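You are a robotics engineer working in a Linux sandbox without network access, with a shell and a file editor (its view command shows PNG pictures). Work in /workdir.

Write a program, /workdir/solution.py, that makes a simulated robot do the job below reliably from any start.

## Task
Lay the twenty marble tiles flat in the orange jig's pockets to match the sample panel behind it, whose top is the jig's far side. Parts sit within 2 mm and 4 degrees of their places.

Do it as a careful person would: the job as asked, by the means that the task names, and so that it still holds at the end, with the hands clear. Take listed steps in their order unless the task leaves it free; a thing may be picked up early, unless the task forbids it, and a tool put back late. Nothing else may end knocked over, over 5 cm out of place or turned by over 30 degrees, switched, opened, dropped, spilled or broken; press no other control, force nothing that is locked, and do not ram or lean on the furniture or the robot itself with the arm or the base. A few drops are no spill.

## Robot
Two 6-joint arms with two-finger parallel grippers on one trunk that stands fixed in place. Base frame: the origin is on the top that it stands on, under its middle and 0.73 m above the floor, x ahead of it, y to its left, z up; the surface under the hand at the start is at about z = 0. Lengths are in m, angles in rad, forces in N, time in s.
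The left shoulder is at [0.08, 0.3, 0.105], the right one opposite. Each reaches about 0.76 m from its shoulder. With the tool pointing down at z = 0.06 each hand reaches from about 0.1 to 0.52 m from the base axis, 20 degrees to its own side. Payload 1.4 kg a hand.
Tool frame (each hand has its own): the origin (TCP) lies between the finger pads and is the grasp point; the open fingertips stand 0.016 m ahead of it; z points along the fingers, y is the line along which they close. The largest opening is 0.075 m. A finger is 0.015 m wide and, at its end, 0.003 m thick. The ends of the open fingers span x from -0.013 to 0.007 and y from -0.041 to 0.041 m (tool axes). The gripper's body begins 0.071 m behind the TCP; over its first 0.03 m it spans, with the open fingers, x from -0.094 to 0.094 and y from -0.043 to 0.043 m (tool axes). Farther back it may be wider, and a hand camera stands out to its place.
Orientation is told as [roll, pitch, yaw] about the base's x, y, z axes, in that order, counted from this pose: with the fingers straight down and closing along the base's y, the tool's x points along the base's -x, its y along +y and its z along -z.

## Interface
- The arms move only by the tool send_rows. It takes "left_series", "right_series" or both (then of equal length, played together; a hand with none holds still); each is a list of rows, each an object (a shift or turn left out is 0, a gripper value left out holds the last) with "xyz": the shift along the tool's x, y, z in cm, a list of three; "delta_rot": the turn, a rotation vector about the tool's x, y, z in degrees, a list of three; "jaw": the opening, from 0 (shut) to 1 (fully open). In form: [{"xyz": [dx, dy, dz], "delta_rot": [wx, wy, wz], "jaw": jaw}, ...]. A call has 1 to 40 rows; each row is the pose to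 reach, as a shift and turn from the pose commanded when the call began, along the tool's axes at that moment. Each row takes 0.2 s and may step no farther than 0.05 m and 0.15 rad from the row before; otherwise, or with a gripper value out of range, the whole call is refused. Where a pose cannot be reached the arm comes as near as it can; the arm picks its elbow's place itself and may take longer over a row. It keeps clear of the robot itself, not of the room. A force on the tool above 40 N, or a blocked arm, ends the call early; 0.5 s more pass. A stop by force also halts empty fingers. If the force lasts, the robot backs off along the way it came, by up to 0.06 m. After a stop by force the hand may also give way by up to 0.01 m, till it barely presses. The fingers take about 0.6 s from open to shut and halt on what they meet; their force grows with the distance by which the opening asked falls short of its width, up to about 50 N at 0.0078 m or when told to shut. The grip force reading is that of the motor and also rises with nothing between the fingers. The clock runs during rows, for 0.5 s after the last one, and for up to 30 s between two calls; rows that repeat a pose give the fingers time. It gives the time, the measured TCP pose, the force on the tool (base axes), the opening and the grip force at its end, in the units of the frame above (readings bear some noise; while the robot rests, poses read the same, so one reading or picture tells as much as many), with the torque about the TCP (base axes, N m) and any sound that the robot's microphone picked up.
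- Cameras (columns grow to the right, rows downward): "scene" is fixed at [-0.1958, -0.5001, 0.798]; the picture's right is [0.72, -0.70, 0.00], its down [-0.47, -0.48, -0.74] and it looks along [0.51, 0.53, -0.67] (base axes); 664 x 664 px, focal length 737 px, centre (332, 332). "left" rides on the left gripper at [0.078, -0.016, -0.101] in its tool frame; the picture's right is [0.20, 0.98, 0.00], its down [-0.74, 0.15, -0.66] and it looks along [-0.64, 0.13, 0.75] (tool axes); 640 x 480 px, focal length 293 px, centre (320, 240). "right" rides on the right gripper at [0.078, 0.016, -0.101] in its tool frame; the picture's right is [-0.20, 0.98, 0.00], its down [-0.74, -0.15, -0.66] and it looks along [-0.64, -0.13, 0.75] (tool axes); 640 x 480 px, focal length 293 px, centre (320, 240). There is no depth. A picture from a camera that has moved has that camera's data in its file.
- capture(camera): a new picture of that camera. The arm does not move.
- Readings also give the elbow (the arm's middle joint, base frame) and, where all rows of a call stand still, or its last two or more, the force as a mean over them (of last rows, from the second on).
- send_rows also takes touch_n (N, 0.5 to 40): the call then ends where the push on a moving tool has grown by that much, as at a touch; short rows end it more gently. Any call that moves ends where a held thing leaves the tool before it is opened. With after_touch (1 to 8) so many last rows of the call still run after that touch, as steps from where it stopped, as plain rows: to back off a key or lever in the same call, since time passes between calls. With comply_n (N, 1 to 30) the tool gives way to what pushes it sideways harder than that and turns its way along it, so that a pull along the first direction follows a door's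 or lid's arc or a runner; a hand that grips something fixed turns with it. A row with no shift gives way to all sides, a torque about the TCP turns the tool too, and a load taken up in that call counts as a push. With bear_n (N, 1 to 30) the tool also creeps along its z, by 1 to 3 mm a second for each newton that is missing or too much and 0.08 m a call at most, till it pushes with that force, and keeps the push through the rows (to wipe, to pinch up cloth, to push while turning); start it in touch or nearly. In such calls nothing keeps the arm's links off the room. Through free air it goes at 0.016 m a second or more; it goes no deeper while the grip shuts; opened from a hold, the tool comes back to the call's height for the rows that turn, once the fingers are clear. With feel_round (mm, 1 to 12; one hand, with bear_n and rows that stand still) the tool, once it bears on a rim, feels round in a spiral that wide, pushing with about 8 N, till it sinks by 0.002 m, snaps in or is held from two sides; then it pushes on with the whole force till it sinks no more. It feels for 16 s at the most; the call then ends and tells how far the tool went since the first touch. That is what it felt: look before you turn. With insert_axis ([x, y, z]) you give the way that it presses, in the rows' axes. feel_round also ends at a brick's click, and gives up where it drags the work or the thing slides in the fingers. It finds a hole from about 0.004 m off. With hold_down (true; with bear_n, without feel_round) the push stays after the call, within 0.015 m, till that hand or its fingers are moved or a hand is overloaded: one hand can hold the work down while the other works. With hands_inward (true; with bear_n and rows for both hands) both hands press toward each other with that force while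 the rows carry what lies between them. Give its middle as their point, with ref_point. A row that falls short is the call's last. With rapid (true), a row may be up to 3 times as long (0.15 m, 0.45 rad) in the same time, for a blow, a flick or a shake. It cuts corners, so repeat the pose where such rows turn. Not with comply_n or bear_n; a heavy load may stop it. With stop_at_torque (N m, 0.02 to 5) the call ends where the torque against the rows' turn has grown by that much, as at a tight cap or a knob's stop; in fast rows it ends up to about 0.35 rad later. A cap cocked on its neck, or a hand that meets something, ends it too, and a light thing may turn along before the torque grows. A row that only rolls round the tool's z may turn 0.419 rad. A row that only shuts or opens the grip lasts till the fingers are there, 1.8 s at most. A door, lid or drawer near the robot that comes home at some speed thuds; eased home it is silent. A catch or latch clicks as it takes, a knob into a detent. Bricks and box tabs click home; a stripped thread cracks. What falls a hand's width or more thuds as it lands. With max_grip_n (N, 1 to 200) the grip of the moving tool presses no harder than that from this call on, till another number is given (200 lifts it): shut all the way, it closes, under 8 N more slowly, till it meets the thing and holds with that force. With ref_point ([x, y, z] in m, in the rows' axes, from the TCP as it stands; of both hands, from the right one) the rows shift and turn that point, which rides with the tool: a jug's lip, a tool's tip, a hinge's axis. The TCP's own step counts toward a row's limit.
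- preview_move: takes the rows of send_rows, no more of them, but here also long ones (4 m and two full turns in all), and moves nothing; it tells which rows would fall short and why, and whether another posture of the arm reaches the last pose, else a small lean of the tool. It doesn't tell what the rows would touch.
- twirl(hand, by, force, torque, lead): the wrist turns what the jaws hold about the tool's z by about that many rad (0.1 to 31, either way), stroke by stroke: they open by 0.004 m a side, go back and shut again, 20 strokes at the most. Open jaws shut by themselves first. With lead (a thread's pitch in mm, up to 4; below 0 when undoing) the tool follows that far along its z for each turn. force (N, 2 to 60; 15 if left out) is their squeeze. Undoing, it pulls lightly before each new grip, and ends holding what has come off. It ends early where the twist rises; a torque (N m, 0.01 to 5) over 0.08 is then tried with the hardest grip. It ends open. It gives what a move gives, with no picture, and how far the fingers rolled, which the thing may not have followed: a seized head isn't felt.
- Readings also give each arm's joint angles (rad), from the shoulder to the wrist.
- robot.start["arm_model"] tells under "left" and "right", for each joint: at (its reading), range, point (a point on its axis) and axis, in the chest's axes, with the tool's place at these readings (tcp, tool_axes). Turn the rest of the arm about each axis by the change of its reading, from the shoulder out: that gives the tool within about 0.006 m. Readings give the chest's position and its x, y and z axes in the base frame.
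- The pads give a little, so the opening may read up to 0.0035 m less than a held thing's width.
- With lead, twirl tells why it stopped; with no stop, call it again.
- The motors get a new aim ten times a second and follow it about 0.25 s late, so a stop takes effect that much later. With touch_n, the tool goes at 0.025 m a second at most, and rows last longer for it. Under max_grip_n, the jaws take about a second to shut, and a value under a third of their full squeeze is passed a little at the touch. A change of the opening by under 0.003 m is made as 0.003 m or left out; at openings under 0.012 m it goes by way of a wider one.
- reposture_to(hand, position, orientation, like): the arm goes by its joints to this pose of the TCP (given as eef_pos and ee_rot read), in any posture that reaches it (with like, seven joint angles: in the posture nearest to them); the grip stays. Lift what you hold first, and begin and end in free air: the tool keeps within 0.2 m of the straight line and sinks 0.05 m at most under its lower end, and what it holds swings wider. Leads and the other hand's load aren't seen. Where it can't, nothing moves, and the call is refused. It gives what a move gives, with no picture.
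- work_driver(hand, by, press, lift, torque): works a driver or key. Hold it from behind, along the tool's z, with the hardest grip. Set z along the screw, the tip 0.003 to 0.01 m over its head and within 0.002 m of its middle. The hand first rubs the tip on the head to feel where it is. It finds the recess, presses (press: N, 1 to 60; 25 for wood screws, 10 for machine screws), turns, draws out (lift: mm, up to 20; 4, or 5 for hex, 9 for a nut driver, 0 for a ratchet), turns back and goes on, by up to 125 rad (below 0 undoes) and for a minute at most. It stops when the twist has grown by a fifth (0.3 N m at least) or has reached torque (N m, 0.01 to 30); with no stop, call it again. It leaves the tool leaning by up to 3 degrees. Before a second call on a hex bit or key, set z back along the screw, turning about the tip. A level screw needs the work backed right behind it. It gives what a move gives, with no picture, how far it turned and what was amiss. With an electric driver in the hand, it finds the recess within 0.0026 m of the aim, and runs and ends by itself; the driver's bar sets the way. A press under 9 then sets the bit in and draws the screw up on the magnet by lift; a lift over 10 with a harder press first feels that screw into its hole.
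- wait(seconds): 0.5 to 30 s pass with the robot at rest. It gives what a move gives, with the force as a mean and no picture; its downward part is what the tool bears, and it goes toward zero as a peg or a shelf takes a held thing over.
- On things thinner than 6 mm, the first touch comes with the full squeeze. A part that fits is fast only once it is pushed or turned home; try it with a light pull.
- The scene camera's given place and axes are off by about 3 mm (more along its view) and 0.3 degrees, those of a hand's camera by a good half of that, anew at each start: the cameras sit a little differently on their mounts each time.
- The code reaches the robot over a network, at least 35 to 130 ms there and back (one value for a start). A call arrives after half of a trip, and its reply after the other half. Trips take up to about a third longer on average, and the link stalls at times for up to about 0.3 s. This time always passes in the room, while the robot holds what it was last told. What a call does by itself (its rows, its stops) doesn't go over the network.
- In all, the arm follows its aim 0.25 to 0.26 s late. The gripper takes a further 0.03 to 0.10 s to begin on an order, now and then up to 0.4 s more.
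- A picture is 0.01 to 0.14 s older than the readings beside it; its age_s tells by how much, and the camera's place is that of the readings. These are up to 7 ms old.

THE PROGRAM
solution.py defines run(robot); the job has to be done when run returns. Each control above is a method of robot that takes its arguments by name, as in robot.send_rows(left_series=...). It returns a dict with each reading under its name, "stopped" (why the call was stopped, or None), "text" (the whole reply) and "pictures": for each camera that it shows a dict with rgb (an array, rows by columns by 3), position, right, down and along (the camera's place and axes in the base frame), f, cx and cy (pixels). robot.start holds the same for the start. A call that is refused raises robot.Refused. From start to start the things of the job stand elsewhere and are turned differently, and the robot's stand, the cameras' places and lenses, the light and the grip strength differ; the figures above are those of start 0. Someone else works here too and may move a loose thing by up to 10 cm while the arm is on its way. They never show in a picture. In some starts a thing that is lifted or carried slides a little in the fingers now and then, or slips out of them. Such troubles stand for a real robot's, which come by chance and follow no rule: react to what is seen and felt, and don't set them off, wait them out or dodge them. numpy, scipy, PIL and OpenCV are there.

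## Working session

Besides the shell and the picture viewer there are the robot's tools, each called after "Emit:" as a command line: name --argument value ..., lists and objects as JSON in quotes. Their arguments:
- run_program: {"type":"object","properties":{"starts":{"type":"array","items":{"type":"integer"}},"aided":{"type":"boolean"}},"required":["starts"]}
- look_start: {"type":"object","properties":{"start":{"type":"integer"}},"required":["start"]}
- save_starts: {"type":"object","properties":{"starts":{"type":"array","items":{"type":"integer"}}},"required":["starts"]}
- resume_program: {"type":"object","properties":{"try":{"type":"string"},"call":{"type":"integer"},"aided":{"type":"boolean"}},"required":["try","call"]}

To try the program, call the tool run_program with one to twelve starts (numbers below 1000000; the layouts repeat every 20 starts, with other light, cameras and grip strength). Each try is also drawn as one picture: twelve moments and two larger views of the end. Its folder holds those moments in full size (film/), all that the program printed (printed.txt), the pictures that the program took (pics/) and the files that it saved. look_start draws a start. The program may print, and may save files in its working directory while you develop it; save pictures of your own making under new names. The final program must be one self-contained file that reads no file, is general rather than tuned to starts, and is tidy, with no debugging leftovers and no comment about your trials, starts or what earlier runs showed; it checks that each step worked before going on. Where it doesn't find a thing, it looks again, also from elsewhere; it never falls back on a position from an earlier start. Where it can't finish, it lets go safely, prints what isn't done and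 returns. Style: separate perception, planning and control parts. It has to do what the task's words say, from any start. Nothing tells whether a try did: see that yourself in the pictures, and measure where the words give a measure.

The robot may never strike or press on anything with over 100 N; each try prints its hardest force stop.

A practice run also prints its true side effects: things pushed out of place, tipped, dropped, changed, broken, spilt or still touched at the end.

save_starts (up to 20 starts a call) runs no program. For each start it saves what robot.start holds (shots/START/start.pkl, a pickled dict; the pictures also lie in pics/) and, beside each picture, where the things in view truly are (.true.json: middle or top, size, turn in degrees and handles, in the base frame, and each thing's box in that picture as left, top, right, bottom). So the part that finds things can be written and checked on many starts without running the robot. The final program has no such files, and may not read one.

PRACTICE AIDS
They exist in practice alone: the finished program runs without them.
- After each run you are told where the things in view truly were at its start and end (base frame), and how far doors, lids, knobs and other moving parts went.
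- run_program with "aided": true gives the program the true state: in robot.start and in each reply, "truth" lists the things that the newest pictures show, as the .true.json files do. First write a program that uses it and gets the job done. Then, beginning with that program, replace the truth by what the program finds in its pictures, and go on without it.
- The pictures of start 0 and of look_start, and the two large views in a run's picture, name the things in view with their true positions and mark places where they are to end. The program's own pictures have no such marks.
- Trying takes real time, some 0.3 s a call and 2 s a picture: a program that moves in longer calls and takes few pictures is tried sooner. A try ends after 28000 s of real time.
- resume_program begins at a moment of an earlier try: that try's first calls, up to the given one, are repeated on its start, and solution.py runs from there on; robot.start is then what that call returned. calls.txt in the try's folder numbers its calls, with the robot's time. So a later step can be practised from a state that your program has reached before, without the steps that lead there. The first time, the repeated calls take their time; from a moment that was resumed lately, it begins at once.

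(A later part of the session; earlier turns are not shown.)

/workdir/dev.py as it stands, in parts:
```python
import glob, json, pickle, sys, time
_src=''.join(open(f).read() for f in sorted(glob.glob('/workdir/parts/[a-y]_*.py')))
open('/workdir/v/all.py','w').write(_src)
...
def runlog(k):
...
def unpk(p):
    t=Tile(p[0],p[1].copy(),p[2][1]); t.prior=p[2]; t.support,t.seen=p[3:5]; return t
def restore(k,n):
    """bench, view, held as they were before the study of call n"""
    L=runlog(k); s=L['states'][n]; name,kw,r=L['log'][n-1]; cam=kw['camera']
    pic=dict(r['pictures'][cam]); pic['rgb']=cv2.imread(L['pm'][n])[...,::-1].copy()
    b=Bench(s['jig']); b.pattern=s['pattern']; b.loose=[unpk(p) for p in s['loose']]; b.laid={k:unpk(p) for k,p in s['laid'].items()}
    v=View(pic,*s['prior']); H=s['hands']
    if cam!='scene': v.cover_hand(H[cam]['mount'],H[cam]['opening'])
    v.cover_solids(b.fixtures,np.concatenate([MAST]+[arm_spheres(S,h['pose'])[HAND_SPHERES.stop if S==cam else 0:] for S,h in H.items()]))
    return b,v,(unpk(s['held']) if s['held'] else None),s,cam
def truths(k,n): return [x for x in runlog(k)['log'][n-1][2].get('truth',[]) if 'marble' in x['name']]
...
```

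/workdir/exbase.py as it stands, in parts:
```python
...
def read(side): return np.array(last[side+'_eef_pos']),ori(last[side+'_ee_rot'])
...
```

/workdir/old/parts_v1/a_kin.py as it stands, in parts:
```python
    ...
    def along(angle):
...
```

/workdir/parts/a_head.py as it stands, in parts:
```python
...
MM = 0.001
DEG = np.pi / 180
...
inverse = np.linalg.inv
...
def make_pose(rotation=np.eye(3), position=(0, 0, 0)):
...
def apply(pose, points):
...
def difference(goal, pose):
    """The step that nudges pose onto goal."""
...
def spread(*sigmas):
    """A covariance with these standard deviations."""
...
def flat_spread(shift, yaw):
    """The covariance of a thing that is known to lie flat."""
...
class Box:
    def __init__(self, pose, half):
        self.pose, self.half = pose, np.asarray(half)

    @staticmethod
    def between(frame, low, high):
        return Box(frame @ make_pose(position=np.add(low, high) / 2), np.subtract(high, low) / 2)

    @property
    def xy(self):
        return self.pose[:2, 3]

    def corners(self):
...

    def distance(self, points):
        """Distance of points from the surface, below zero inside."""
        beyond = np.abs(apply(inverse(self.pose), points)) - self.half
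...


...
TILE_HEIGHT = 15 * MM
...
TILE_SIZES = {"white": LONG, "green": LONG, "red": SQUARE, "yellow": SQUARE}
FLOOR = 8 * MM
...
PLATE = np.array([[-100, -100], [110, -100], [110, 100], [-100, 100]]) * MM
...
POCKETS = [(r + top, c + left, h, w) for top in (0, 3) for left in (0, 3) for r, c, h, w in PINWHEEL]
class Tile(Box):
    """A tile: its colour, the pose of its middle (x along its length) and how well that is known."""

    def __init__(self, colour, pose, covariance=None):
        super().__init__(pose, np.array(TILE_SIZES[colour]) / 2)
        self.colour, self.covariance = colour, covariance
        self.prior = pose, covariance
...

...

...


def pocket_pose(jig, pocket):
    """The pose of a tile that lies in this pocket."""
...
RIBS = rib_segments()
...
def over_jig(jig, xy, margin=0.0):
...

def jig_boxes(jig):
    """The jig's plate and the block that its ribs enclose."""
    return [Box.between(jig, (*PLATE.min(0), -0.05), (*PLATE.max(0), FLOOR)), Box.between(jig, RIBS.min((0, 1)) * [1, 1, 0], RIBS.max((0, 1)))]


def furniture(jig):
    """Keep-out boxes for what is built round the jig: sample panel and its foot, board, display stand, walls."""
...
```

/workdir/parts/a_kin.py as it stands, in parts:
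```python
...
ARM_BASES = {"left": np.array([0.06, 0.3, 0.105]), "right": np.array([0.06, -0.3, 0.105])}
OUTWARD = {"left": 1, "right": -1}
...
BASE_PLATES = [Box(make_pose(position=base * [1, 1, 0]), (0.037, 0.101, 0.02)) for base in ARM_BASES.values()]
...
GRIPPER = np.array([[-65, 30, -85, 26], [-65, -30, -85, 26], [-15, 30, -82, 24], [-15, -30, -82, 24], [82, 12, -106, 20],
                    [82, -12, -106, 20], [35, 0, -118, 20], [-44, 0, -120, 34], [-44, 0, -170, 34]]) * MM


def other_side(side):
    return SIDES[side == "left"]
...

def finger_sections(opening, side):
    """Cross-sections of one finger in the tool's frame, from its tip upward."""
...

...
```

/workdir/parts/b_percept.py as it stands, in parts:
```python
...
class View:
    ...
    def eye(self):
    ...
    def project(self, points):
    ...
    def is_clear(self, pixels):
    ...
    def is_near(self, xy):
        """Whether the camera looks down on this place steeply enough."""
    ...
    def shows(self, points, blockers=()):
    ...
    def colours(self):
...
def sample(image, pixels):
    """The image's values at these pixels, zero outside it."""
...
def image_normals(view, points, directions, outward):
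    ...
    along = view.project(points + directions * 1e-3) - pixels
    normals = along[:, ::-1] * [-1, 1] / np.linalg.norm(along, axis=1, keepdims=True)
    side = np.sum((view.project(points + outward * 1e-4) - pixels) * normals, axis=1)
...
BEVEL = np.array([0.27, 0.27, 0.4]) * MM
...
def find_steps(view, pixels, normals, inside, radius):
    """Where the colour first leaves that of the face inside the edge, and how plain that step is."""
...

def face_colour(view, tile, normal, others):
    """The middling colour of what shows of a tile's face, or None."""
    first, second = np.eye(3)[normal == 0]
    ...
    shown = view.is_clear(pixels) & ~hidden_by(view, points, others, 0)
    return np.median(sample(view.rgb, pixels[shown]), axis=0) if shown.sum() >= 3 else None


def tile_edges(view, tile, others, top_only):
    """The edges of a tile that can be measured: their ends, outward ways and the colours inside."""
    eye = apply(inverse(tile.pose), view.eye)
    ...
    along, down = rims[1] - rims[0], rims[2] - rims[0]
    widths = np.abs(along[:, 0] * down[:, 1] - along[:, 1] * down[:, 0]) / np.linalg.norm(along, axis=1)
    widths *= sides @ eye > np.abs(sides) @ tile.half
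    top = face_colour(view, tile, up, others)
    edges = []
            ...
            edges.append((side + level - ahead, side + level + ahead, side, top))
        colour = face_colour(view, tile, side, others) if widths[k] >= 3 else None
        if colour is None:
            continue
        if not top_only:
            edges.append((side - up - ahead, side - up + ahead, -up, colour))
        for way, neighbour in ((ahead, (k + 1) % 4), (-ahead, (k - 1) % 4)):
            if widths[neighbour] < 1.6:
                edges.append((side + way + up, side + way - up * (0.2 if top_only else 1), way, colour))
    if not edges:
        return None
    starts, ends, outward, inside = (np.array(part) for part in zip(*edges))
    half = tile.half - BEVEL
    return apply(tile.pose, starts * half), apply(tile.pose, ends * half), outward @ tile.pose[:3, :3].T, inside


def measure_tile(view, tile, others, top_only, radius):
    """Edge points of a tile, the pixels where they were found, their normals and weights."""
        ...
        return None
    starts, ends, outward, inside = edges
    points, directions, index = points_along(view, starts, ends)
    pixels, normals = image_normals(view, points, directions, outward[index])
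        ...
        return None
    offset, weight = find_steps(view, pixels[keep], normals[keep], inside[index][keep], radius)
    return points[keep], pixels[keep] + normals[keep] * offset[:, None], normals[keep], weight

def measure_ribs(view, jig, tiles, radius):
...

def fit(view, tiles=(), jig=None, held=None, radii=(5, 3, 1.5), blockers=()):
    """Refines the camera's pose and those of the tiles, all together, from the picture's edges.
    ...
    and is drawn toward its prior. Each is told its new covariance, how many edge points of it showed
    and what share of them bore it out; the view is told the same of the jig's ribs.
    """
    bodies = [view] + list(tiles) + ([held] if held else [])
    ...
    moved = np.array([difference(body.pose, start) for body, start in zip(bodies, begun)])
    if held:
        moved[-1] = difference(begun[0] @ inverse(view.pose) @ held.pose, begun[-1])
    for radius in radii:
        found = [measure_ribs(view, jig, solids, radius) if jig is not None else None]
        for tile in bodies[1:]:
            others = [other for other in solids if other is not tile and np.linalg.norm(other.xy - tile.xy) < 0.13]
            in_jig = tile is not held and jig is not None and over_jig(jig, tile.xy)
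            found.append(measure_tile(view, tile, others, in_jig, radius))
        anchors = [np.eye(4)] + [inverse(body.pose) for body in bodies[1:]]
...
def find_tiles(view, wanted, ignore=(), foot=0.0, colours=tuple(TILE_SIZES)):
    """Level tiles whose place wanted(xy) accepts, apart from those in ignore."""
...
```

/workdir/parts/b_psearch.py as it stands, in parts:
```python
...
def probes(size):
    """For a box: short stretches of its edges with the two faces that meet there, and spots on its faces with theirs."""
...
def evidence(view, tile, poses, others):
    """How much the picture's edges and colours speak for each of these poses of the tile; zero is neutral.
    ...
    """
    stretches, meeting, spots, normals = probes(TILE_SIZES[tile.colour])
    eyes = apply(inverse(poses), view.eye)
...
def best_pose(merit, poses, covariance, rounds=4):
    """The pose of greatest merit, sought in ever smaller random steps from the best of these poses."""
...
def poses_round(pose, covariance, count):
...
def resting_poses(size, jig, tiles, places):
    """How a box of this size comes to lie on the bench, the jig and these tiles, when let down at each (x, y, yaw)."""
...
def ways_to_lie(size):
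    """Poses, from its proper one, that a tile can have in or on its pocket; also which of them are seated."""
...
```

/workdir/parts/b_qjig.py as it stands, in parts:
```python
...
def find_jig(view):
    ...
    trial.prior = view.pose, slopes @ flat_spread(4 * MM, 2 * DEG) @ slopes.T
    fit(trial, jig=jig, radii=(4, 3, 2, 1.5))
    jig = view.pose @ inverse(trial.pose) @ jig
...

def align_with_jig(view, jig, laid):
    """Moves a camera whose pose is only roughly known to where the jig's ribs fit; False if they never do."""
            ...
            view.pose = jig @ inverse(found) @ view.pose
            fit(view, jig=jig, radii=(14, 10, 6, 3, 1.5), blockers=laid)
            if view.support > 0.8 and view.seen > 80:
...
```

```bash
cd /workdir && python - <<'EOF'
def sub(p,*pairs):
    p='/workdir/parts/'+p; s=open(p).read()
    for a,b in zip(pairs[::2],pairs[1::2]):
        assert s.count(a)==1,(p,a,s.count(a)); s=s.replace(a,b)
    open(p,'w').write(s)
open('/workdir/sub.py','w').write('''def sub(p,*pairs):
    p='/workdir/parts/'+p; s=open(p).read()
    for a,b in zip(pairs[::2],pairs[1::2]):
        assert s.count(a)==1,(p,a,s.count(a)); s=s.replace(a,b)
    open(p,'w').write(s)
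''')
sub('a_head.py',
'''    """A tile: its colour, the pose of its middle (x along its length) and how well that is known."""

    def __init__(self, colour, pose, covariance=None):
        super().__init__(pose, np.array(TILE_SIZES[colour]) / 2)
''','''    """A tile: its colour, the pose of its middle and how well that is known.

    Its z is the axis nearest to upright, so a tile that stands on an edge has its size in another order.
    """

    def __init__(self, colour, pose, covariance=None, size=None):
        self.size = size or TILE_SIZES[colour]
        super().__init__(pose, np.array(self.size) / 2)
''',
'''    @property
    def symmetry(self):''','''    def moved_to(self, pose, covariance):
        return Tile(self.colour, pose, covariance, self.size)

    @property
    def lies_flat(self):
        return self.size[2] == TILE_HEIGHT

    @property
    def symmetry(self):''',
'''def jig_boxes(jig):
    """The jig's plate and the block that its ribs enclose."""
    return [Box.between(jig, (*PLATE.min(0), -0.05), (*PLATE.max(0), FLOOR)), Box.between(jig, RIBS.min((0, 1)) * [1, 1, 0], RIBS.max((0, 1)))]
''','''def jig_boxes(jig):
    """The bench, the jig's plate and the block that its ribs enclose."""
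    return [Box.between(jig, (-2, -2, -0.05), (2, 2, 0)), Box.between(jig, (*PLATE.min(0), -0.05), (*PLATE.max(0), FLOOR)),
            Box.between(jig, RIBS.min((0, 1)) * [1, 1, 0], RIBS.max((0, 1)))]
''')
sub('a_kin.py',
'''def finger_sections(opening, side):''','''def base_gap(side, pose):
    """How far the hand stays from the zone round its own arm's base that the robot won't enter."""
    centres = apply(pose, GUARDED_HAND[:, :3] * [1, -OUTWARD[side], 1]) - ARM_BASES[side]
    foot = Box(make_pose(position=(0, 0, -0.105)), (0.002, 0.07, 0.047)).distance(centres) - 0.033
    return (np.minimum(foot, np.linalg.norm(centres, axis=-1) - 0.058) - GUARDED_HAND[:, 3]).min(-1)


def finger_sections(opening, side):''',
'''[-44, 0, -120, 34], [-44, 0, -170, 34]]) * MM
''','''[-44, 0, -120, 34], [-44, 0, -170, 34]]) * MM
GUARDED_HAND = np.array([[5, 41, -1, 16], [5, -41, -1, 16], [-19, 36, -22, 28], [-19, -36, -22, 28], [-1, 56, -58, 24],
                         [-1, -56, -58, 24], [-65, 48, -70, 34], [-65, -48, -70, 34], [89, 21, -126, 24]]) * MM
''')
sub('b_percept.py',
'''    normals = along[:, ::-1] * [-1, 1] / np.linalg.norm(along, axis=1, keepdims=True)''',
'''    normals = along[:, ::-1] * [-1, 1] / (np.linalg.norm(along, axis=1, keepdims=True) + 1e-12)''',
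'''/ np.linalg.norm(along, axis=1)
    widths *=''','''/ (np.linalg.norm(along, axis=1) + 1e-12)
    widths *=''',
'''def face_colour(view, tile, normal, others):
    """The middling colour of what shows of a tile's face, or None."""''','''def face_spots(view, tile, normal, others):
    """The spots of a tile's face that show, and their colours; None if there are too few."""''',
'''    return np.median(sample(view.rgb, pixels[shown]), axis=0) if shown.sum() >= 3 else None
''','''    return (points[shown], sample(view.rgb, pixels[shown])) if shown.sum() >= 3 else None


def colours_near(points, spots, colours):
    nearest = np.argsort(np.linalg.norm(points[:, None] - spots, axis=2), axis=1)[:, :7]
    return np.median(colours[nearest], axis=1)
''',
'their ends, outward ways and the colours inside."""','their ends, outward ways and the faces inside."""',
"top = face_colour(view, tile, up, others)","top = face_spots(view, tile, up, others)",
'''        colour = face_colour(view, tile, side, others) if widths[k] >= 3 else None
        if colour is None:''','''        face = face_spots(view, tile, side, others) if widths[k] >= 3 else None
        if face is None:''',
"side - up + ahead, -up, colour))","side - up + ahead, -up, face))",
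"(0.2 if top_only else 1), way, colour))","(0.2 if top_only else 1), way, face))",
'''    starts, ends, outward, inside = (np.array(part) for part in zip(*edges))
    half = tile.half - BEVEL
    return apply(tile.pose, starts * half), apply(tile.pose, ends * half), outward @ tile.pose[:3, :3].T, inside
''','''    starts, ends, outward, faces = zip(*edges)
    half = tile.half - BEVEL
    return apply(tile.pose, starts * half), apply(tile.pose, ends * half), outward @ tile.pose[:3, :3].T, faces
''',
"    starts, ends, outward, inside = edges\n","    starts, ends, outward, faces = edges\n",
'''    offset, weight = find_steps(view, pixels[keep], normals[keep], inside[index][keep], radius)
''','''    inside = np.concatenate([colours_near(points[keep & (index == k)], *face) for k, face in enumerate(faces)])
    offset, weight = find_steps(view, pixels[keep], normals[keep], inside, radius)
''',
"def fit(view, tiles=(), jig=None, held=None, radii=(5, 3, 1.5), blockers=()):","def fit(view, radii, jig, tiles=(), held=None, blockers=(), rigid=False):",
'''    what share of them bore it out; the view is told the same of the jig's ribs.''' if 0 else '''    and what share of them bore it out; the view is told the same of the jig's ribs.
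''','''    and what share of them bore it out; the view is told the same of the jig's ribs. With rigid, the
    tiles in the world stay at their priors.
''',
'''    if held:
        moved[-1] =''','''    if rigid:
        stiffness[1:1 + len(tiles)] = [1e4 * matrix for matrix in stiffness[1:1 + len(tiles)]]
    if held:
        moved[-1] =''',
'''        found = [measure_ribs(view, jig, solids, radius) if jig is not None else None]''','''        found = [measure_ribs(view, jig, solids, radius)]''',
'''            in_jig = tile is not held and jig is not None and over_jig(jig, tile.xy)
            found.append(measure_tile(view, tile, others, in_jig, radius))''','''            in_jig = tile is not held and over_jig(jig, tile.xy)
            found.append(measure_tile(view, tile, others, in_jig, min(radius, 2) if tile is held else radius))''')
sub('b_qjig.py',"fit(trial, jig=jig, radii=(4, 3, 2, 1.5))","fit(trial, (4, 3, 2, 1.5), jig)",
"def align_with_jig(view, jig, laid):","def align_with_jig(view, jig):",
"fit(view, jig=jig, radii=(14, 10, 6, 3, 1.5), blockers=laid)","fit(view, (14, 10, 6, 3, 1.5), jig)")
sub('b_psearch.py',"probes(TILE_SIZES[tile.colour])","probes(tile.size)")
EOF
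cat >> parts/b_psearch.py <<'EOF'


def place_loose(view, guesses, others):
    """The tile near these guesses at it that the picture speaks for most."""
    tile, covariance = guesses[0], flat_spread(3 * MM, 3 * DEG)
    starts = np.concatenate([poses_round(guess.pose, covariance, 150) for guess in guesses])
    pose, _ = best_pose(lambda poses: evidence(view, tile, poses, others)[0], starts, covariance / 9, 3)
    return tile.moved_to(pose, covariance)


def place_held(view, held, slide):
    """Moves a held tile to where the picture has it; its prior goes along if it has plainly slid."""
    expected, covariance = held.prior

    def surprise(poses):
        steps = difference(poses, expected)
        return [0.5 * np.sum(steps @ np.linalg.inv(matrix) * steps, axis=-1) for matrix in (covariance, slide)]

    def merit(poses):
        stayed, slid = surprise(poses)
        return evidence(view, held, poses, [])[0] - 0.5 * np.minimum(stayed, 5 + slid)

    held.pose, _ = best_pose(merit, np.r_[poses_round(expected, covariance, 400), poses_round(expected, slide, 1200)], covariance / 2)
    stayed, slid = surprise(held.pose)
    if stayed > 5 + slid:
        held.prior = held.pose, covariance


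def match_of(views, tile, others):
    """The share of a perfect match that the tile's pose gets in these views."""
    score, most = np.sum([evidence(view, tile, tile.pose[None], others) for view in views], axis=0)[:, 0]
    return score / max(most, 3)


def find_stray(views, colour, spot, reach, jig, others):
    """The tile of this colour near the spot, however it lies or stands, apart from the others; or None."""
    ticks = np.arange(-reach, reach, 1.8 * MM)
    offsets = np.array([offset for offset in itertools.product(ticks, ticks) if np.hypot(*offset) < reach])
    middles = spot[:2] + offsets
    patch = np.array([[x, y, 0] for x in (-4 * MM, 0, 4 * MM) for y in (-4 * MM, 0, 4 * MM)])
    likely = np.zeros(len(middles), bool)
    for height in np.arange(12, 46, 4) * MM:
        pixels = [view.project(np.insert(middles, 2, height, axis=1)[:, None] + patch) for view in views]
        clear = np.array([view.is_clear(spots) for view, spots in zip(views, pixels)])
        alike = np.array([sample(view.colours[colour], spots) for view, spots in zip(views, pixels)])
        likely |= np.sum(alike * clear, axis=(0, 2)) > 0.6 * np.maximum(clear.sum((0, 2)), 9)
    middles = middles[likely]
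    if len(middles) == 0:
        return None
    length, width, thickness = TILE_SIZES[colour]
    found = []
    for size in {(length, width, thickness), (length, thickness, width), (width, thickness, length)}:
        tile = Tile(colour, make_pose(position=[*spot[:2], 0]), None, size)
        near = [other for other in others if np.linalg.norm(other.xy - tile.xy) < reach + 0.07]

        def merit(poses):
            return sum(evidence(view, tile, poses, near)[0] for view in views)

        starts = []
        for yaw in np.arange(0, tile.symmetry, 5 * DEG):
            poses = resting_poses(size, jig, near, np.insert(middles, 2, yaw, axis=1))
            starts.append(poses[np.argsort(-merit(poses))[:10]])
        pose, score = best_pose(merit, np.concatenate(starts), spread(*[1.2 * MM] * 3, 3 * DEG, 3 * DEG, 2 * DEG), 6)
        found.append((score, tile.moved_to(pose, None)))
    tile = max(found, key=lambda entry: entry[0])[1]
    tile.match = match_of(views, tile, others)
    return tile
EOF
cat > parts/d_bench.py <<'EOF'


# ---- What is known of the bench ------------------------------------------------------

GROUND_STEP = 5 * MM


def top_points(tile):
    grid = np.linspace(-0.75, 0.75, 5)
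    return apply(tile.pose, np.array([[a, b, 1] for a in grid for b in grid]) * tile.half)


def same_place(first, second):
    return np.linalg.norm(first.pose[:3, 3] - second.pose[:3, 3]) < 14 * MM


def pooled_support(bodies):
    """How many edge points of these bodies showed, and what share of them fitted."""
    seen = sum(body.seen for body in bodies)
    return seen, sum(body.seen * body.support for body in bodies) / max(seen, 1)


class LaidTile(Tile):
    """A tile that was put into a pocket, with what pictures say for each way that it may lie there."""

    def __init__(self, colour, pose):
        super().__init__(colour, pose, flat_spread(0.6 * MM, 1 * DEG))
        poses, self.flat = ways_to_lie(self.size)
        self.ways = pose @ poses
        self.forget()

    def forget(self):
        self.scores, self.most = np.zeros((2, len(self.ways)))

    def weigh(self, view, others):
        score, most = evidence(view, self, self.ways, others)
        self.scores += score
        self.most += most

    @property
    def likeliest(self):
        return self.ways[self.scores.argmax()]

    @property
    def is_missing(self):
        best = self.scores.argmax()
        return self.most[best] > 8 and self.scores[best] < 0.2 * self.most[best]

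    @property
    def seating(self):
        """By how much the pictures speak for a tile flat in its pocket against one that hangs on a rib."""
        return self.scores[self.flat].max() - self.scores[~self.flat].max()


class Bench:
    """The jig, the tiles in it, the loose tiles and the ground that has been seen bare."""

    def __init__(self, jig):
        self.jig = jig
        self.fixtures = furniture(jig) + BASE_PLATES
        self.pattern, self.loose, self.laid = None, [], {}
        x, y = np.meshgrid(np.arange(-0.4, 0.39, GROUND_STEP), np.arange(-0.56, 0.49, GROUND_STEP), indexing="ij")
        self.ground = apply(jig, np.stack([x, y, np.zeros_like(x)], -1))
        self.open = self.is_open(self.ground[..., :2])
        self.bare = np.zeros(x.shape, bool)

    def is_open(self, xy):
        """Whether a loose tile could lie here."""
        points = np.insert(xy, 2, TILE_HEIGHT / 2, axis=-1)
        free = np.min([box.distance(points) for box in self.fixtures], axis=0) > 6 * MM
        near = np.min([np.linalg.norm(xy - base[:2], axis=-1) for base in ARM_BASES.values()], axis=0) < 0.75
        return free & near & (xy[..., 0] > -0.04) & (np.linalg.norm(xy, axis=-1) > 0.065) & ~over_jig(self.jig, xy)

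    def tiles(self, apart_from=None):
        return [tile for tile in [*self.loose, *self.laid.values()] if tile is not apart_from]

    def empty_pockets(self):
        return [pocket for pocket in POCKETS if pocket not in self.laid]

    def count(self, colour):
        return sum(tile.colour == colour for tile in self.tiles())

    def lacks(self, colour):
        return self.count(colour) < list(self.pattern.values()).count(colour)

    def mark_laid(self, pocket):
        self.laid[pocket] = LaidTile(self.pattern[pocket], pocket_pose(self.jig, pocket))

    def add_stray(self, tile):
        """Notes a tile that has fallen; it counts as laid if it lies in or on a pocket that is meant for it."""
        for pocket in self.empty_pockets():
            if self.pattern[pocket] == tile.colour and tile.lies_flat:
                steps = np.abs(difference(tile.alike(tile.pose), pocket_pose(self.jig, pocket)))
                if np.any(np.all(steps < [4.5 * MM, 4.5 * MM, 3.5 * MM, 15 * DEG, 15 * DEG, 7 * DEG], axis=1)):
                    self.mark_laid(pocket)
                    return pocket
        self.loose.append(tile)
        return None

    # ---- Taking in a picture

    def study(self, view, held=None):
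        """Fits the camera, the held tile and all else in view to a picture, and notes what it showed.

        Returns the loose tiles that it measured, or None if the picture can't be squared with the jig.
        """
        laid, carried = [tile for tile in self.laid.values() if view.is_near(tile.xy)], [held] if held else []
        for radii in ((6, 4, 2.5), (14, 10, 6, 4, 2.5)):
            if held:
                held.pose = view.prior[0] @ inverse(view.pose) @ held.pose
            for body in [view] + laid:
                body.pose = body.prior[0]
            fit(view, radii, self.jig, laid, held, self.loose, rigid=True)
            tiles = self.tiles_in(view, carried)
            unseen = [known for known in self.loose if not any(same_place(known, tile) for tile in tiles)]
            fit(view, (2.5, 1.5, 1.5), self.jig, tiles + laid, held, unseen)
            seen, support = pooled_support([view] + laid)
            if seen < 80 or support > 0.7:
                break
        for tile in laid:
            tile.pose = tile.prior[0]
        if seen >= 80 and support < 0.5:
            return None
        for tile in tiles + carried:
            tile.match = match_of([view], tile, [other for other in tiles + laid + carried if other is not tile])
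        measured = [tile for tile in tiles if tile.seen >= 10 and tile.match > 0.2 and tile.support + tile.match > 1.0
                    and view.shows(top_points(tile), carried).mean() > 0.6]
        self.note_tiles(view, measured, carried)
        self.note_ground(view, carried)
        return measured

    def tiles_in(self, view, carried):
        """The loose tiles that may be in the picture: the known ones, and any that their colour gives away."""
        known = [tile for tile in self.loose if view.is_near(tile.xy) and view.shows(top_points(tile), carried).mean() > 0.5]
        odd = [tile for tile in self.loose if tile.pose[2, 3] > TILE_HEIGHT / 2 + MM]
        groups = [[tile] for tile in known]
        for tile in find_tiles(view, self.is_open, [*self.laid.values(), *odd, *carried]):
            group = next((group for group in groups if group[0].colour == tile.colour and same_place(group[0], tile)), None)
            if group:
                group.append(tile)
            elif tile.match > 0.6:
                groups.append([tile])
        return [place_loose(view, group, [other for other in self.tiles() + carried if not same_place(other, group[0])])
                for group in groups]

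    def note_tiles(self, view, measured, carried):
        def is_gone(tile):
            shown = top_points(tile)[view.shows(top_points(tile), carried)]
            return view.is_near(tile.xy) and len(shown) > 15 and sample(view.colours["wood"], view.project(shown)).mean() > 0.7

        self.loose = [known for known in self.loose if not is_gone(known)]
        for tile in sorted(measured, key=lambda tile: tile.match):
            self.loose = [known for known in self.loose if tile.distance(known.pose[:3, 3]) > 5 * MM] + [tile]

    def note_ground(self, view, carried):
        cells = self.open & ~self.bare & view.is_near(self.ground[..., :2])
        points = self.ground[cells]
        self.bare[cells] = view.shows(points, self.loose + carried) & (sample(view.colours["wood"], view.project(points)) > 0.5)

    # ---- Room on the bench

    def room_on(self, cells, margin):
        """For each cell of the ground, how far it is inside these cells, less the loose tiles and a margin round them."""
        for tile in self.loose:
            cells = cells & (tile.distance(self.ground) > margin)
        return cv2.distanceTransform(np.pad(cells, 1).astype(np.uint8), cv2.DIST_L2, 5)[1:-1, 1:-1] * GROUND_STEP

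    def free_spots(self):
        """Places where a tile can be put down, and the room that each has."""
        room = self.room_on(self.bare, 3 * MM)[::4, ::4]
        return self.ground[::4, ::4][room > 38 * MM], room[room > 38 * MM]

    def unseen_spot(self, visited):
        """The most promising place where a tile could lie unseen, or None."""
        room = self.room_on(self.open & ~self.bare, 8 * MM)
        for spot in visited:
            room[np.linalg.norm(self.ground - spot, axis=-1) < 0.05] = 0
        spots, room = self.ground[room > 11 * MM], room[room > 11 * MM]
        if len(spots) == 0:
            return None
        return spots[np.argmin(np.linalg.norm(spots - self.jig[:3, 3], axis=1) - 4 * np.minimum(room, 0.04))]
EOF
python - <<'EOF'
s=open('/workdir/dev.py').read()
s=s.replace("t=Tile(p[0],p[1].copy(),p[2][1]);","t=Tile(p[0],p[1].copy(),p[2][1],p[5] if len(p)>5 else None);")
s=s.replace("b.laid={k:unpk(p) for k,p in s['laid'].items()}","[b.mark_laid(k) for k in s['laid']]")
open('/workdir/dev.py','w').write(s)
EOF
cat > t29.py <<'EOF'
# re-run study on every look of a run
from dev import *
k=int(sys.argv[1]); L=runlog(k); last=None; ns=list(map(int,sys.argv[2:])) or L['states']
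U=np.r_[[MM]*3,[DEG]*3]
for n in ns:
    b,v,h,s,cam=restore(k,n); txt=''; t0=time.time()
    if h:
        H=s['hands'][cam]; axes=np.kron(np.eye(2),H['pose'][:3,:3]); p0=h.prior[0]
        h.prior=p0,axes@spread(1*MM,.5*MM,1*MM,.5*DEG,1.5*DEG,.6*DEG)@axes.T
        place_held(v,h,axes@spread(3*MM,.5*MM,2.5*MM,.5*DEG,5*DEG,.6*DEG)@axes.T)
    cand=[]; f=b.tiles_in; b.tiles_in=lambda *a: (cand.__setitem__(slice(None),f(*a)),cand)[1][:]
    m=b.study(v,h)
    if h: txt='HELD %s %s %.2f/%.2f %s'%(h.colour[0],np.round(axes.T@difference(v.prior[0]@inverse(v.pose)@h.pose,p0)/U,1),h.support,h.match,'SLID' if h.prior[0] is not p0 else '')
    T=truths(k,n)
    def err(t):
        d=[np.linalg.norm(t.xy-b.jig[:2,3]*0-np.array(x['centre'][:2])) for x in T if x['name'].startswith(t.colour)]; return min(d,default=9)*1000
    print(n,cam[0],np.round(difference(v.pose,s['pose'])/U,1)[:3],'jig %d/%.2f'%pooled_support([v]+[t for t in b.laid.values()]),' '.join('%s%s%.2f/%.2f%s'%('' if m and t in m else '!',t.colour[0],t.support,t.match,'(FAR)' if err(t)>16 else '') for t in cand),txt,'%.1fs'%(time.time()-t0))
EOF
python t29.py 9 2>&1
```

```text
3 s [ 0. -0.  0.] jig 136/0.99 g0.88/0.63 g0.92/0.61 g0.93/0.58 g0.97/0.57 g0.97/0.67 w0.94/0.65 g0.97/0.63 w1.00/0.76(FAR) w1.00/0.72 w1.00/0.68 w1.00/0.79 w1.00/0.69 g1.00/0.64(FAR) g0.97/0.70 r1.00/0.62(FAR) y1.00/0.66 y1.00/0.65 w0.91/0.56 w1.00/0.78(FAR) r0.79/0.42  3.3s
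14 l [ 0.5 -0.  -0.1] jig 0/0.00 g0.97/0.73 r1.00/0.60 g0.90/0.63 g0.96/0.53 w1.00/0.74(FAR) g0.94/0.49(FAR) !g0.20/-0.10  1.2s
17 l [ 0.4 -0.1 -0. ] jig 0/0.00 g0.70/0.43 g0.90/0.54(FAR) g0.95/0.58 g0.98/0.73 w1.00/0.74(FAR)  0.9s
24 l [-0. -0.  0.] jig 302/1.00 w1.00/0.48 y0.98/0.68 !w0.44/-0.07(FAR) HELD g [-0.3 -0.1  0.5 -0.   0.5 -0.2] 1.00/0.60  0.9s
28 l [-0. -0.  0.] jig 305/0.99 w0.95/0.34 y0.93/0.68 !w0.00/-0.23(FAR) HELD g [ 0.3 -0.6 -0.3 -0.1  0.9 -0.6] 0.94/0.60  0.8s
33 l [-0.  0. -0.] jig 396/0.97 y1.00/0.68  0.2s
35 l [ 0.1  0.1 -0.1] jig 0/0.00 g0.90/0.52 g0.97/0.66 g0.96/0.63 !g0.03/-0.44(FAR) w1.00/0.78(FAR) !r1.00/0.73  0.8s
37 l [0.  0.  0.2] jig 71/0.94 w1.00/0.63 g0.94/0.53(FAR) g0.88/0.47  0.5s
43 l [0. 0. 0.] jig 33/1.00 g0.83/0.58 g0.88/0.54(FAR) !w1.00/0.55  0.5s
47 l [ 0.   0.1 -0. ] jig 221/1.00 !w0.44/0.20(FAR) !g0.98/0.67 HELD g [-0.1  0.1  0.4  0.1 -0.2  0.3] 0.85/0.54  0.5s
51 l [-0. -0. -0.] jig 235/0.96  HELD g [ 0.  -0.1  0.1  0.1 -0.3  0.4] 0.82/0.52  0.2s
56 l [ 0.  -0.1 -0. ] jig 350/0.94 !g0.40/0.12  0.3s
59 l [-0.3 -0.1 -0.1] jig 0/0.00 r1.00/0.70 g0.77/0.58 !w0.19/0.06(FAR) g0.96/0.67  0.6s
62 l [-0.1 -0.  -0.1] jig 0/0.00 g0.72/0.46 g0.91/0.69 r0.97/0.65  0.4s
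67 l [-0. -0.  0.] jig 407/0.99 w0.99/0.62(FAR) w1.00/0.76(FAR) HELD g [-0.5  0.3  2.2  0.  -0.9  0. ] 0.85/0.51  0.5s
71 l [-0.  0.  0.] jig 404/0.99 w0.99/0.63(FAR) !w0.50/0.11(FAR) HELD g [-0.3  0.3  1.9  0.  -0.6  0. ] 0.93/0.47  0.5s
76 l [-0. -0.  0.] jig 460/0.98   0.1s
78 l [-0.1 -0.1  0. ] jig 127/0.97 g0.90/0.55 w1.00/0.74  0.4s
81 l [-0.2 -0.   0. ] jig 97/0.94 g0.88/0.63 w0.97/0.70  0.4s
87 l [-0.  0. -0.] jig 320/0.99 w0.94/0.41 y0.98/0.70 HELD w [ 0.3 -0.5 -0.9  0.1  1.5 -0.8] 1.00/0.51  0.5s
91 l [-0. -0.  0.] jig 293/0.97 w0.92/0.34 y0.94/0.69 !w0.05/-0.07(FAR) !w0.05/0.13(FAR) HELD w [ 0.6 -0.5 -1.3  0.2  1.4 -0.7] 1.00/0.57  0.7s
93 l [-0.  0.  0.] jig 301/0.98 w0.96/0.37 y1.00/0.68 !w0.02/-0.08(FAR) !w0.04/0.11(FAR) !w0.05/0.17(FAR) HELD w [ 0.6 -0.5 -1.4  0.2  1.4 -0.7] 1.00/0.57  0.8s
98 l [-0.1  0.  -0. ] jig 386/0.96 y0.91/0.70  0.4s
100 l [-0.1  0.1 -0.1] jig 0/0.00 w1.00/0.81(FAR) !g0.68/0.44(FAR)  0.4s
104 l [-0.3  0.1 -0.1] jig 0/0.00 w1.00/0.80(FAR) !g0.98/0.66(FAR)  0.3s
111 l [-0.1 -0.2 -0.2] jig 0/0.00 w0.78/0.75(FAR) !g0.22/0.29(FAR)  0.4s
120 l [-0.1  0.  -0.1] jig 366/1.00 w0.96/0.39 y0.93/0.70 !w0.00/0.21(FAR) !w0.00/0.16(FAR) !w0.14/0.24(FAR) HELD w [-0.6  0.1 -0.4 -0.4 -0.2  0.4] 0.39/-0.08  0.8s
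126 l [ 0.1 -0.1 -0.1] jig 408/1.00 y0.92/0.71 w0.94/0.34 HELD w [-1.1  0.  -0.7 -0.   1.2 -0.1] 0.25/-0.19  0.4s
131 l [-0.  -0.1  0.2] jig 397/0.90 !w0.00/0.28(FAR) !w0.83/0.55(FAR)  0.5s
133 l [-2.4 -1.3 -0.1] jig 26/0.85 r0.95/0.68  0.1s
137 l [-0.  -0.3  0.1] jig 8/1.00 r0.94/0.66  0.1s
141 l [-0.  0. -0.] jig 461/0.94 g0.97/0.63(FAR) w0.99/0.66(FAR) w0.97/0.68(FAR) HELD r [ 0.2 -0.5 -0.   0.   2.3 -0. ] 0.96/0.56  0.6s
144 l [0. 0. 0.] jig 518/0.92 g0.96/0.65(FAR) w0.98/0.64(FAR) w0.99/0.64(FAR) HELD r [-0.1 -0.5  0.3 -0.1  2.1 -0.1] 0.93/0.50  0.7s
149 l [ 0.  0. -0.] jig 542/0.91 !y0.95/0.62 !g0.96/0.65(FAR) w0.99/0.66(FAR) w1.00/0.69(FAR)  0.8s
151 l [ 0.5 -0.   0.4] jig 0/0.00 g0.96/0.57(FAR) w1.00/0.81(FAR)  0.4s
155 l [0.9 0.1 1.2] jig 0/0.00 g0.92/0.56(FAR) w0.88/0.74(FAR)  0.4s
159 l [-0.  0.  0.] jig 373/0.85 w0.98/0.67(FAR) g0.97/0.65(FAR) !y0.50/0.34 HELD w [ 0.3 -0.4 -0.8  0.2  1.7 -0.1] 1.00/0.72  0.7s
164 l [0. 0. 0.] jig 463/0.91 g0.96/0.63(FAR) w0.97/0.61(FAR) !y0.64/0.39 HELD w [-0.2 -0.3  0.2 -0.1 -1.1 -0.2] 1.00/0.76  0.8s
167 l [0. 0. 0.] jig 463/0.93 g0.97/0.64(FAR) w0.98/0.66(FAR) !y0.41/0.31 HELD w [-0.3 -0.2  0.3 -0.  -1.3 -0.2] 0.99/0.74  0.7s
172 l [ 0. -0.  0.] jig 444/0.88 y0.95/0.69 y0.95/0.68 g0.99/0.64(FAR) w0.99/0.68(FAR)  0.6s
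175 l [0.1 0.6 0.3] jig 22/0.64 g0.87/0.47 !g0.95/0.68(FAR)  0.3s
177 l [0.1 0.9 0.3] jig 22/0.59 g0.88/0.47 !g0.95/0.66(FAR)  0.4s
180 l [ 0.1 -0.1  0.5] jig 4/1.00 g0.88/0.38  0.3s
183 l [-0.1 -0.1  0.5] jig 0/0.00 g0.80/0.36  0.3s
186 l [-0.1  2.3 -0.3] jig 135/0.47 !y0.90/0.00 !g0.90/0.00(FAR)  0.8s
190 l [-3.   0.7 -0.6] jig 113/0.38 !g0.96/0.00(FAR)  0.5s
198 l [-0.1  0.  -0.1] jig 487/0.91 w1.00/0.38 !g1.00/0.67 w0.95/0.39 w0.97/0.61(FAR) y1.00/0.70 !w0.03/0.02(FAR) !w0.00/-0.04(FAR) HELD g [ 0.8 -0.1  0.  -0.   0.5 -0.2] 1.00/0.66  1.5s
203 l [-0.1  0.  -0. ] jig 615/0.87 g1.00/0.70 w0.93/0.38 w0.98/0.59(FAR) y0.95/0.66 !w0.19/0.26(FAR) HELD g [ 1.3 -0.5 -0.8 -0.2  0.6 -0.5] 0.97/0.52  0.9s
207 l [-0.1 -0.  -0. ] jig 623/0.87 w0.98/0.43 w0.97/0.58(FAR) g1.00/0.64 y0.92/0.64 HELD g [ 1.3 -0.6 -1.  -0.1  0.4 -0.5] 0.98/0.61  0.8s
211 l [-0.1 -0.   0.1] jig 592/0.91 w0.98/0.60(FAR) y0.94/0.64 w0.96/0.39 g1.00/0.64 !w0.04/0.18(FAR) HELD g [ 0.7 -0.1  0.1 -0.   0.1 -0.3] 0.95/0.42  0.9s
214 l [-0.1 -0.  -0. ] jig 614/0.87 w0.96/0.39 w1.00/0.60(FAR) y1.00/0.70 g1.00/0.60 !w0.00/0.32(FAR) HELD g [ 1.2 -0.4 -0.6 -0.   0.5 -0.5] 0.89/0.58  0.9s
219 l [-0.1  0.   0.1] jig 601/0.90 w0.97/0.39 w1.00/0.59(FAR) g1.00/0.69 y0.98/0.68 !w0.04/0.21(FAR) HELD g [ 1.1 -0.4 -0.6 -0.   0.4 -0.4] 0.87/0.55  1.0s
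224 l [-0.1 -0.   0. ] jig 513/0.92 w0.89/0.38 w0.89/0.41 y1.00/0.71 !w0.95/0.53(FAR) g0.94/0.67 !w0.07/-0.05(FAR)  1.1s
226 l [-0.   0.1 -0. ] jig 0/0.00 g0.94/0.67  0.2s
229 l [-0.1  0.1  0. ] jig 0/0.00 g0.94/0.69  0.2s
233 l [-0.1 -0.1  0.1] jig 350/0.95  HELD g [ 0.9 -0.3 -0.1  0.   2.9 -0.2] 0.98/0.63  0.4s
236 l [ 0.1  0.  -0.1] jig 305/0.91  HELD g [ 1.1 -0.2 -0.1  0.  -0.  -0.1] 0.97/0.59  0.3s
239 l [-0. -0. -0.] jig 322/0.91  HELD g [ 1.3 -0.3 -0.4  0.  -0.1 -0.1] 0.89/0.59  0.3s
242 l [-0. -0. -0.] jig 308/0.94  HELD g [ 1.1 -0.1  0.1  0.1  0.1 -0. ] 0.88/0.57  0.3s
247 l [-0.   0.   0.1] jig 424/0.95   0.2s
250 r [ 0.1 -0.   0. ] jig 350/0.90 !w1.00/0.83 w0.78/0.40 w0.87/0.69 !w0.11/-0.00(FAR)  1.9s
253 r [ 0. -0. -0.] jig 241/0.96 !w0.72/0.34 w0.81/0.50 !w1.00/0.83  0.8s
256 r [ 0.1 -0.   0.2] jig 239/0.95 !w0.80/0.32 w0.85/0.43 !w1.00/0.83 !w0.14/-0.07(FAR)  1.0s
263 r [ 0.1  0.1 -0. ] jig 547/0.91 w0.98/0.60 r0.89/0.63(FAR) g0.96/0.65 !w0.84/0.38 HELD w [ 0.1 -0.1 -0.4 -0.  -0.1  0.2] 0.82/0.69  1.0s
268 r [0. 0. 0.] jig 591/0.91 !w0.95/0.53 g0.95/0.65 HELD w [ 0.2  0.  -0.7 -0.  -0.1  0.2] 0.95/0.72  0.7s
272 r [-0.  0.  0.] jig 583/0.92 !w0.95/0.52 g0.95/0.64 HELD w [ 0.2  0.  -0.7 -0.  -0.1  0.2] 0.93/0.73  0.6s
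277 r [0.  0.  0.1] jig 621/0.93 !w0.67/0.34(FAR) !w0.93/0.46 y0.86/0.64 w0.98/0.64 r0.89/0.63(FAR) g0.97/0.65 !w0.78/0.16(FAR)  1.2s
279 r [ 0.2  0.1 -0. ] jig 50/0.92 w1.00/0.74(FAR) g0.94/0.60 w0.98/0.66 !w0.04/0.09(FAR)  0.9s
283 r [ 0. -0. -0.] jig 16/0.94 g0.91/0.57 w0.99/0.68 w1.00/0.71(FAR) !w0.08/0.06(FAR) !w0.00/-0.05(FAR)  1.0s
288 r [-0. -0.  0.] jig 464/0.94 y1.00/0.67 w0.99/0.78(FAR) HELD g [-1.  -0.2 -0.  -0.1  1.4 -0.2] 0.87/0.63  0.6s
294 r [0.1 0.1 0. ] jig 450/0.93 w1.00/0.71(FAR) !y1.00/0.59 HELD g [-0.7 -0.1 -0.  -0.1  0.1  0.1] 0.85/0.65  0.7s
296 r [ 0. -0. -0.] jig 450/0.93 w1.00/0.74(FAR) !w0.03/-0.06(FAR) !y0.50/0.37 HELD g [-0.4 -0.2 -0.5 -0.   2.8 -0.2] 0.80/0.53  0.8s
302 r [0.  0.1 0. ] jig 450/0.94 w0.99/0.78(FAR) !w0.11/0.03(FAR) !y0.53/0.34 HELD g [-0.3 -0.1 -0.8  0.   2.7  0. ] 0.85/0.65  0.8s
304 r [ 0. -0.  0.] jig 446/0.94 w1.00/0.77(FAR) !w0.11/0.01(FAR) !y0.96/0.60 HELD g [-0.4 -0.3 -0.5 -0.   2.8 -0. ] 0.78/0.57  0.8s
309 r [ 0.  -0.1  0.2] jig 448/0.85 w1.00/0.69(FAR)  0.4s
311 r [ 0.2 -0.5  1.1] jig 181/0.94 y0.90/0.67 w0.93/0.38 w0.93/0.69(FAR)  0.6s
314 r [0.3 0.1 1. ] jig 164/0.91 w0.92/0.32 w0.75/0.53(FAR) !y0.91/0.73  0.5s
319 r [-0.   0.1  0. ] jig 279/0.92 y0.98/0.66 HELD w [ 0.1  0.5 -1.4  0.3  2.4  0.2] 1.00/0.59  0.6s
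328 r [-0.   0.  -0.1] jig 278/0.89 y0.98/0.66 HELD w [-0.3  0.6 -0.6  0.  -1.1  0.1] 0.87/0.55  0.6s
332 r [0. 0. 0.] jig 266/0.89 y0.96/0.65 HELD w [-0.5  0.6 -0.4  0.  -1.7  0.2] 0.97/0.56  0.5s
334 r [0. 0. 0.] jig 262/0.90 y1.00/0.65 HELD w [-0.5  0.5 -0.4  0.1 -1.7  0.4] 0.90/0.54  0.5s
344 r [0.  0.  0.1] jig 257/0.90 y0.98/0.65 HELD w [-0.7  0.5 -0.2 -0.  -1.9  0.2] 0.86/0.54  0.5s
347 r [-0.  0. -0.] jig 265/0.90 y1.00/0.65 HELD w [-0.3  0.6 -0.8 -0.1 -1.6  0.2] 0.97/0.62  0.5s
352 r [-0.1 -0.1 -0.1] jig 514/0.92 y1.00/0.66 !w0.00/-0.13(FAR)  0.6s
354 r [ 0.7  0.1 -0.1] jig 6/1.00 w1.00/0.74 g0.88/0.60 w1.00/0.75 r0.97/0.66(FAR) y1.00/0.67 !w0.02/0.08(FAR) !w0.97/0.71  1.2s
358 r [0.1 0.3 0.1] jig 0/0.00 g0.73/0.55 r0.88/0.68(FAR) w0.99/0.72 w0.94/0.69 !w0.00/-0.11(FAR) !w0.00/-0.12(FAR)  1.0s
362 r [0.1 0.2 0.2] jig 0/0.00 r0.86/0.67(FAR) g0.72/0.55 w0.91/0.72 w0.98/0.71 !w0.00/0.03(FAR)  0.9s
368 r [0.2 0.1 0. ] jig 0/0.00 r0.85/0.67(FAR) g0.71/0.54 w0.87/0.70 w0.98/0.71 !w0.04/-0.02(FAR)  1.0s
376 r [ 0.1  0.2 -0.1] jig 586/0.91 w0.99/0.72 r1.00/0.73(FAR) !g0.97/0.64 HELD w [ 1.2  0.3  0.6 -0.   1.7  0.5] 0.87/0.61  0.9s
379 r [-0. -0. -0.] jig 565/0.86 w0.97/0.70 !r1.00/0.77(FAR) HELD w [ 1.2  0.4  0.5 -0.   0.7  0.3] 0.89/0.66  0.8s
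383 r [-0. -0. -0.] jig 545/0.88 w1.00/0.71 !r1.00/0.75(FAR) HELD w [ 1.1  0.3  0.8 -0.   0.9  0.5] 0.90/0.68  0.7s
388 r [-0.  -0.1 -0. ] jig 576/0.93 !r1.00/0.76(FAR) w0.98/0.71 !g0.92/0.63  0.7s
390 r [-0.1  0.2 -0.1] jig 0/0.00 w0.90/0.57  0.3s
397 r [-0.  -0.1 -0. ] jig 25/0.96 w1.00/0.81  0.3s
402 r [-0.5  0.   0.1] jig 83/0.94 w1.00/0.75 !w0.03/-0.01(FAR)  0.7s
404 r [-0.1  0.   0. ] jig 57/0.96 w1.00/0.76  0.5s
409 r [-0.2 -0.5 -1.1] jig 524/0.94 y0.92/0.69 HELD w [ 0.2  0.4 -1.3  0.   1.5  0.4] 0.84/0.51  0.5s
413 r [-0.1 -0.1  0. ] jig 530/0.93 !y0.79/0.60 HELD w [ 0.3  0.4 -1.   0.1  0.6  0.2] 1.00/0.54  0.5s
416 r [-0.1  0.5 -0.5] jig 535/0.84 !y0.95/0.69 HELD w [-0.2  0.4 -0.4  0.1  0.   0.3] 0.84/0.54  0.5s
420 r [-0.  -1.3  0.1] jig 516/0.93 !y0.75/0.59 HELD w [ 0.3  0.4 -1.   0.1  0.5  0.2] 0.96/0.55  0.6s
425 r [-0.1 -0.  -0.4] jig 636/0.94 y0.95/0.67  0.5s
427 r [ 0.2 -0.  -0. ] jig 0/0.00 g0.94/0.59 w1.00/0.69 r1.00/0.67(FAR) !w0.06/-0.05(FAR)  0.7s
430 r [ 0.1  0.  -0.1] jig 0/0.00 r1.00/0.69(FAR) g0.90/0.54 w0.99/0.68 !w0.04/-0.07(FAR) !w0.29/0.09(FAR)  0.7s
436 r [-0.3  0.3  0. ] jig 0/0.00 g0.92/0.56 r0.98/0.69(FAR) w1.00/0.69 !w0.38/0.15(FAR) !w0.14/0.04(FAR)  0.7s
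441 r [-0.2 -0.5 -0. ] jig 632/0.91 r0.89/0.59(FAR) w0.94/0.58 HELD g [ 1.5  0.5 -2.   0.1  2.3  0.4] 0.88/0.67  0.7s
448 r [-0.1 -0.   0. ] jig 658/0.91 w0.96/0.56 !r0.73/0.29(FAR) HELD g [ 1.3  0.6 -2.   0.1  2.2  0.4] 0.95/0.64  0.7s
453 r [-0.1 -0.2  0. ] jig 703/0.92 r0.90/0.62(FAR) w0.95/0.59  0.6s
455 r [0.2 0.2 0.1] jig 86/0.83 r0.88/0.68(FAR) !w1.00/0.60 !y0.57/0.42  0.4s
459 r [-0.1  0.3  0. ] jig 28/0.71 r0.81/0.65(FAR)  0.2s
465 r [-0.1 -0.1 -0. ] jig 522/0.96 y0.98/0.66 HELD r [ 0.3  0.5 -0.8  0.1  2.9  0. ] 1.00/0.73  0.6s
468 r [ 0.  -0.1 -0. ] jig 529/0.97 y0.98/0.65 HELD r [-0.3  0.2 -0.2  0.1  2.5  0. ] 0.94/0.70  0.5s
473 r [-0.1 -0.3 -0. ] jig 725/0.97 y0.98/0.65  0.5s
475 r [-0.  -0.4 -0.3] jig 16/0.12 w1.00/0.77  0.2s
479 r [0.2 0.4 0. ] jig 8/0.50 w0.99/0.66  0.2s
484 r [0.1 0.4 0. ] jig 8/0.62 w1.00/0.65  0.2s
488 r [-0.  0. -0.] jig 879/0.93 y0.97/0.68 HELD w [-0.7  0.2 -0.1  0.   0.1  0.6] 0.85/0.68  0.6s
494 r [-0.  0.  0.] jig 966/0.94 y0.94/0.67 HELD w [ 0.6  0.6 -1.9  0.1  1.2  0.5] 0.96/0.63  0.6s
497 r [0.  0.1 0.1] jig 956/0.92 y0.93/0.66 HELD w [-0.5  0.3 -0.5  0.1  0.1  0.6] 0.87/0.65  0.6s
500 r [0.1 0.1 0. ] jig 970/0.92 y0.93/0.67 HELD w [ 0.4  0.5 -1.7  0.1  1.   0.5] 1.00/0.71  0.6s
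504 r [ 0.   0.1 -0. ] jig 951/0.92 y0.97/0.67 HELD w [-0.6  0.3 -0.4  0.2 -0.1  0.5] 0.93/0.66  0.6s
508 r [-0.   0.   0.1] jig 962/0.93 y0.93/0.68 HELD w [ 0.4  0.5 -1.7  0.1  0.7  0.5] 1.00/0.70  0.6s
512 r [-0.  0.  0.] jig 964/0.92 y0.97/0.67 HELD w [-0.7  0.3 -0.4  0.1 -0.6  0.5] 0.83/0.66  0.6s
517 r [0.  0.1 0. ] jig 953/0.93 y0.94/0.66 HELD w [-0.9  0.2 -0.8  0.1 -3.7  0.4] 1.00/0.66  0.6s
521 r [0.  0.1 0. ] jig 956/0.94 y0.97/0.67 HELD w [ 0.7  0.5 -0.7  0.   0.6  0.1] 0.82/0.56  0.6s
525 r [0.  0.1 0. ] jig 942/0.94 y0.97/0.68 HELD w [-0.8  0.3 -0.9  0.  -3.6  0.4] 0.93/0.66  0.6s
529 r [-0.1  0.1 -0. ] jig 918/0.92 y1.00/0.65  0.5s
531 r [-0.5 -0.1  2.4] jig 137/0.82 y0.91/0.70 y0.74/0.56  0.8s
534 r [-0.1  0.   0. ] jig 199/0.97 y0.97/0.64  0.4s
541 r [-0.1 -0.   0.2] jig 673/0.95  HELD y [ 0.1  0.6  1.2  0.1 -1.5  0.2] 1.00/0.69  0.5s
546 r [0.4 0.2 0.2] jig 649/0.94  HELD y [-0.1  0.4  1.2  0.  -2.  -0. ] 1.00/0.64  0.5s
552 r [0.4 0.1 0.1] jig 667/0.94  HELD y [ 1.1 -0.1 -0.5  0.  -1.3  0. ] 1.00/0.77  0.5s
554 r [0.1 0.  0.1] jig 656/0.95  HELD y [ 1.1 -0.1 -0.5  0.  -1.4  0. ] 1.00/0.82  0.5s
559 r [-0.3 -0.   0.2] jig 812/0.92   0.4s
561 r [-0.2  0.  -0. ] jig 0/0.00 y0.93/0.66  0.2s
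564 r [-0.1  0.   0.7] jig 0/0.00 y0.92/0.52  0.1s
571 r [-0.2 -2.4 -0.3] jig 62/0.29  HELD y [-0.1  0.1 -0.4  0.   0.1 -0. ] 0.97/0.58  0.3s
578 r [0.1 0.1 0.1] jig 76/0.88 y0.97/0.70 !w0.05/-0.06(FAR)  0.5s
581 r [-0.3  0.2  0. ] jig 53/0.96 y0.76/0.65  0.4s
587 r [-0.   0.1  0.2] jig 57/0.95 y0.87/0.66  0.4s
593 r [-0.1  0.1 -0.1] jig 769/0.87  HELD y [-0.1  0.1  0.1  0.   3.3  0.1] 0.93/0.68  0.5s
597 r [-0.2  0.3 -0. ] jig 865/0.84  HELD y [ 0.1  0.2 -0.2 -0.1 -0.2  0.1] 0.88/0.68  0.5s
600 r [-0.1  0.1 -0.1] jig 827/0.82  HELD y [-0.1 -0.1  0.1 -0.1 -0.5 -0. ] 0.88/0.63  0.5s
603 r [-0.1  0.1 -0. ] jig 771/0.82  HELD y [ 0.1  0.5 -0.3  0.  -0.6  0.3] 0.96/0.74  0.5s
606 r [-0.1  0.  -0. ] jig 773/0.81  HELD y [-0.6 -0.2  0.2 -0.1  2.5  0. ] 0.91/0.54  0.4s
610 r [0.1 0.1 0.1] jig 816/0.89   0.3s
612 s [-0. -0. -0.] jig 389/0.93 w1.00/0.69 g1.00/0.58  0.7s
614 l [ 0. -0. -0.] jig 0/0.00 g0.81/0.64  0.2s
617 l [-0.  -0.2 -0. ] jig 0/0.00 g0.79/0.43  0.2s
620 l [ 0.1 -0.2 -0.1] jig 0/0.00 g0.77/0.43  0.2s
625 l [-0.1  0.  -0.1] jig 796/0.91  HELD g [-0.3 -0.  -0.1  0.1  0.4  0.2] 0.94/0.44  0.6s
630 l [0.1 0.1 0. ] jig 949/0.86  HELD g [-0.1 -0.5 -0.5 -0.3  0.6 -0.2] 0.96/0.57  0.6s
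632 l [0.1 0.  0.1] jig 967/0.85  HELD g [-1.6  0.2  1.6 -0.  -0.4  0.2] 0.96/0.42  0.6s
637 l [-0.1 -0.  -0.1] jig 821/0.87   0.4s
639 l [-0.1 -0.1  0. ] jig 1001/0.96   0.5s
641 l [-0.2  0.5  0.3] jig 996/0.91   0.5s
643 l [-0.1 -0.  -0.1] jig 997/0.92   0.5s
```

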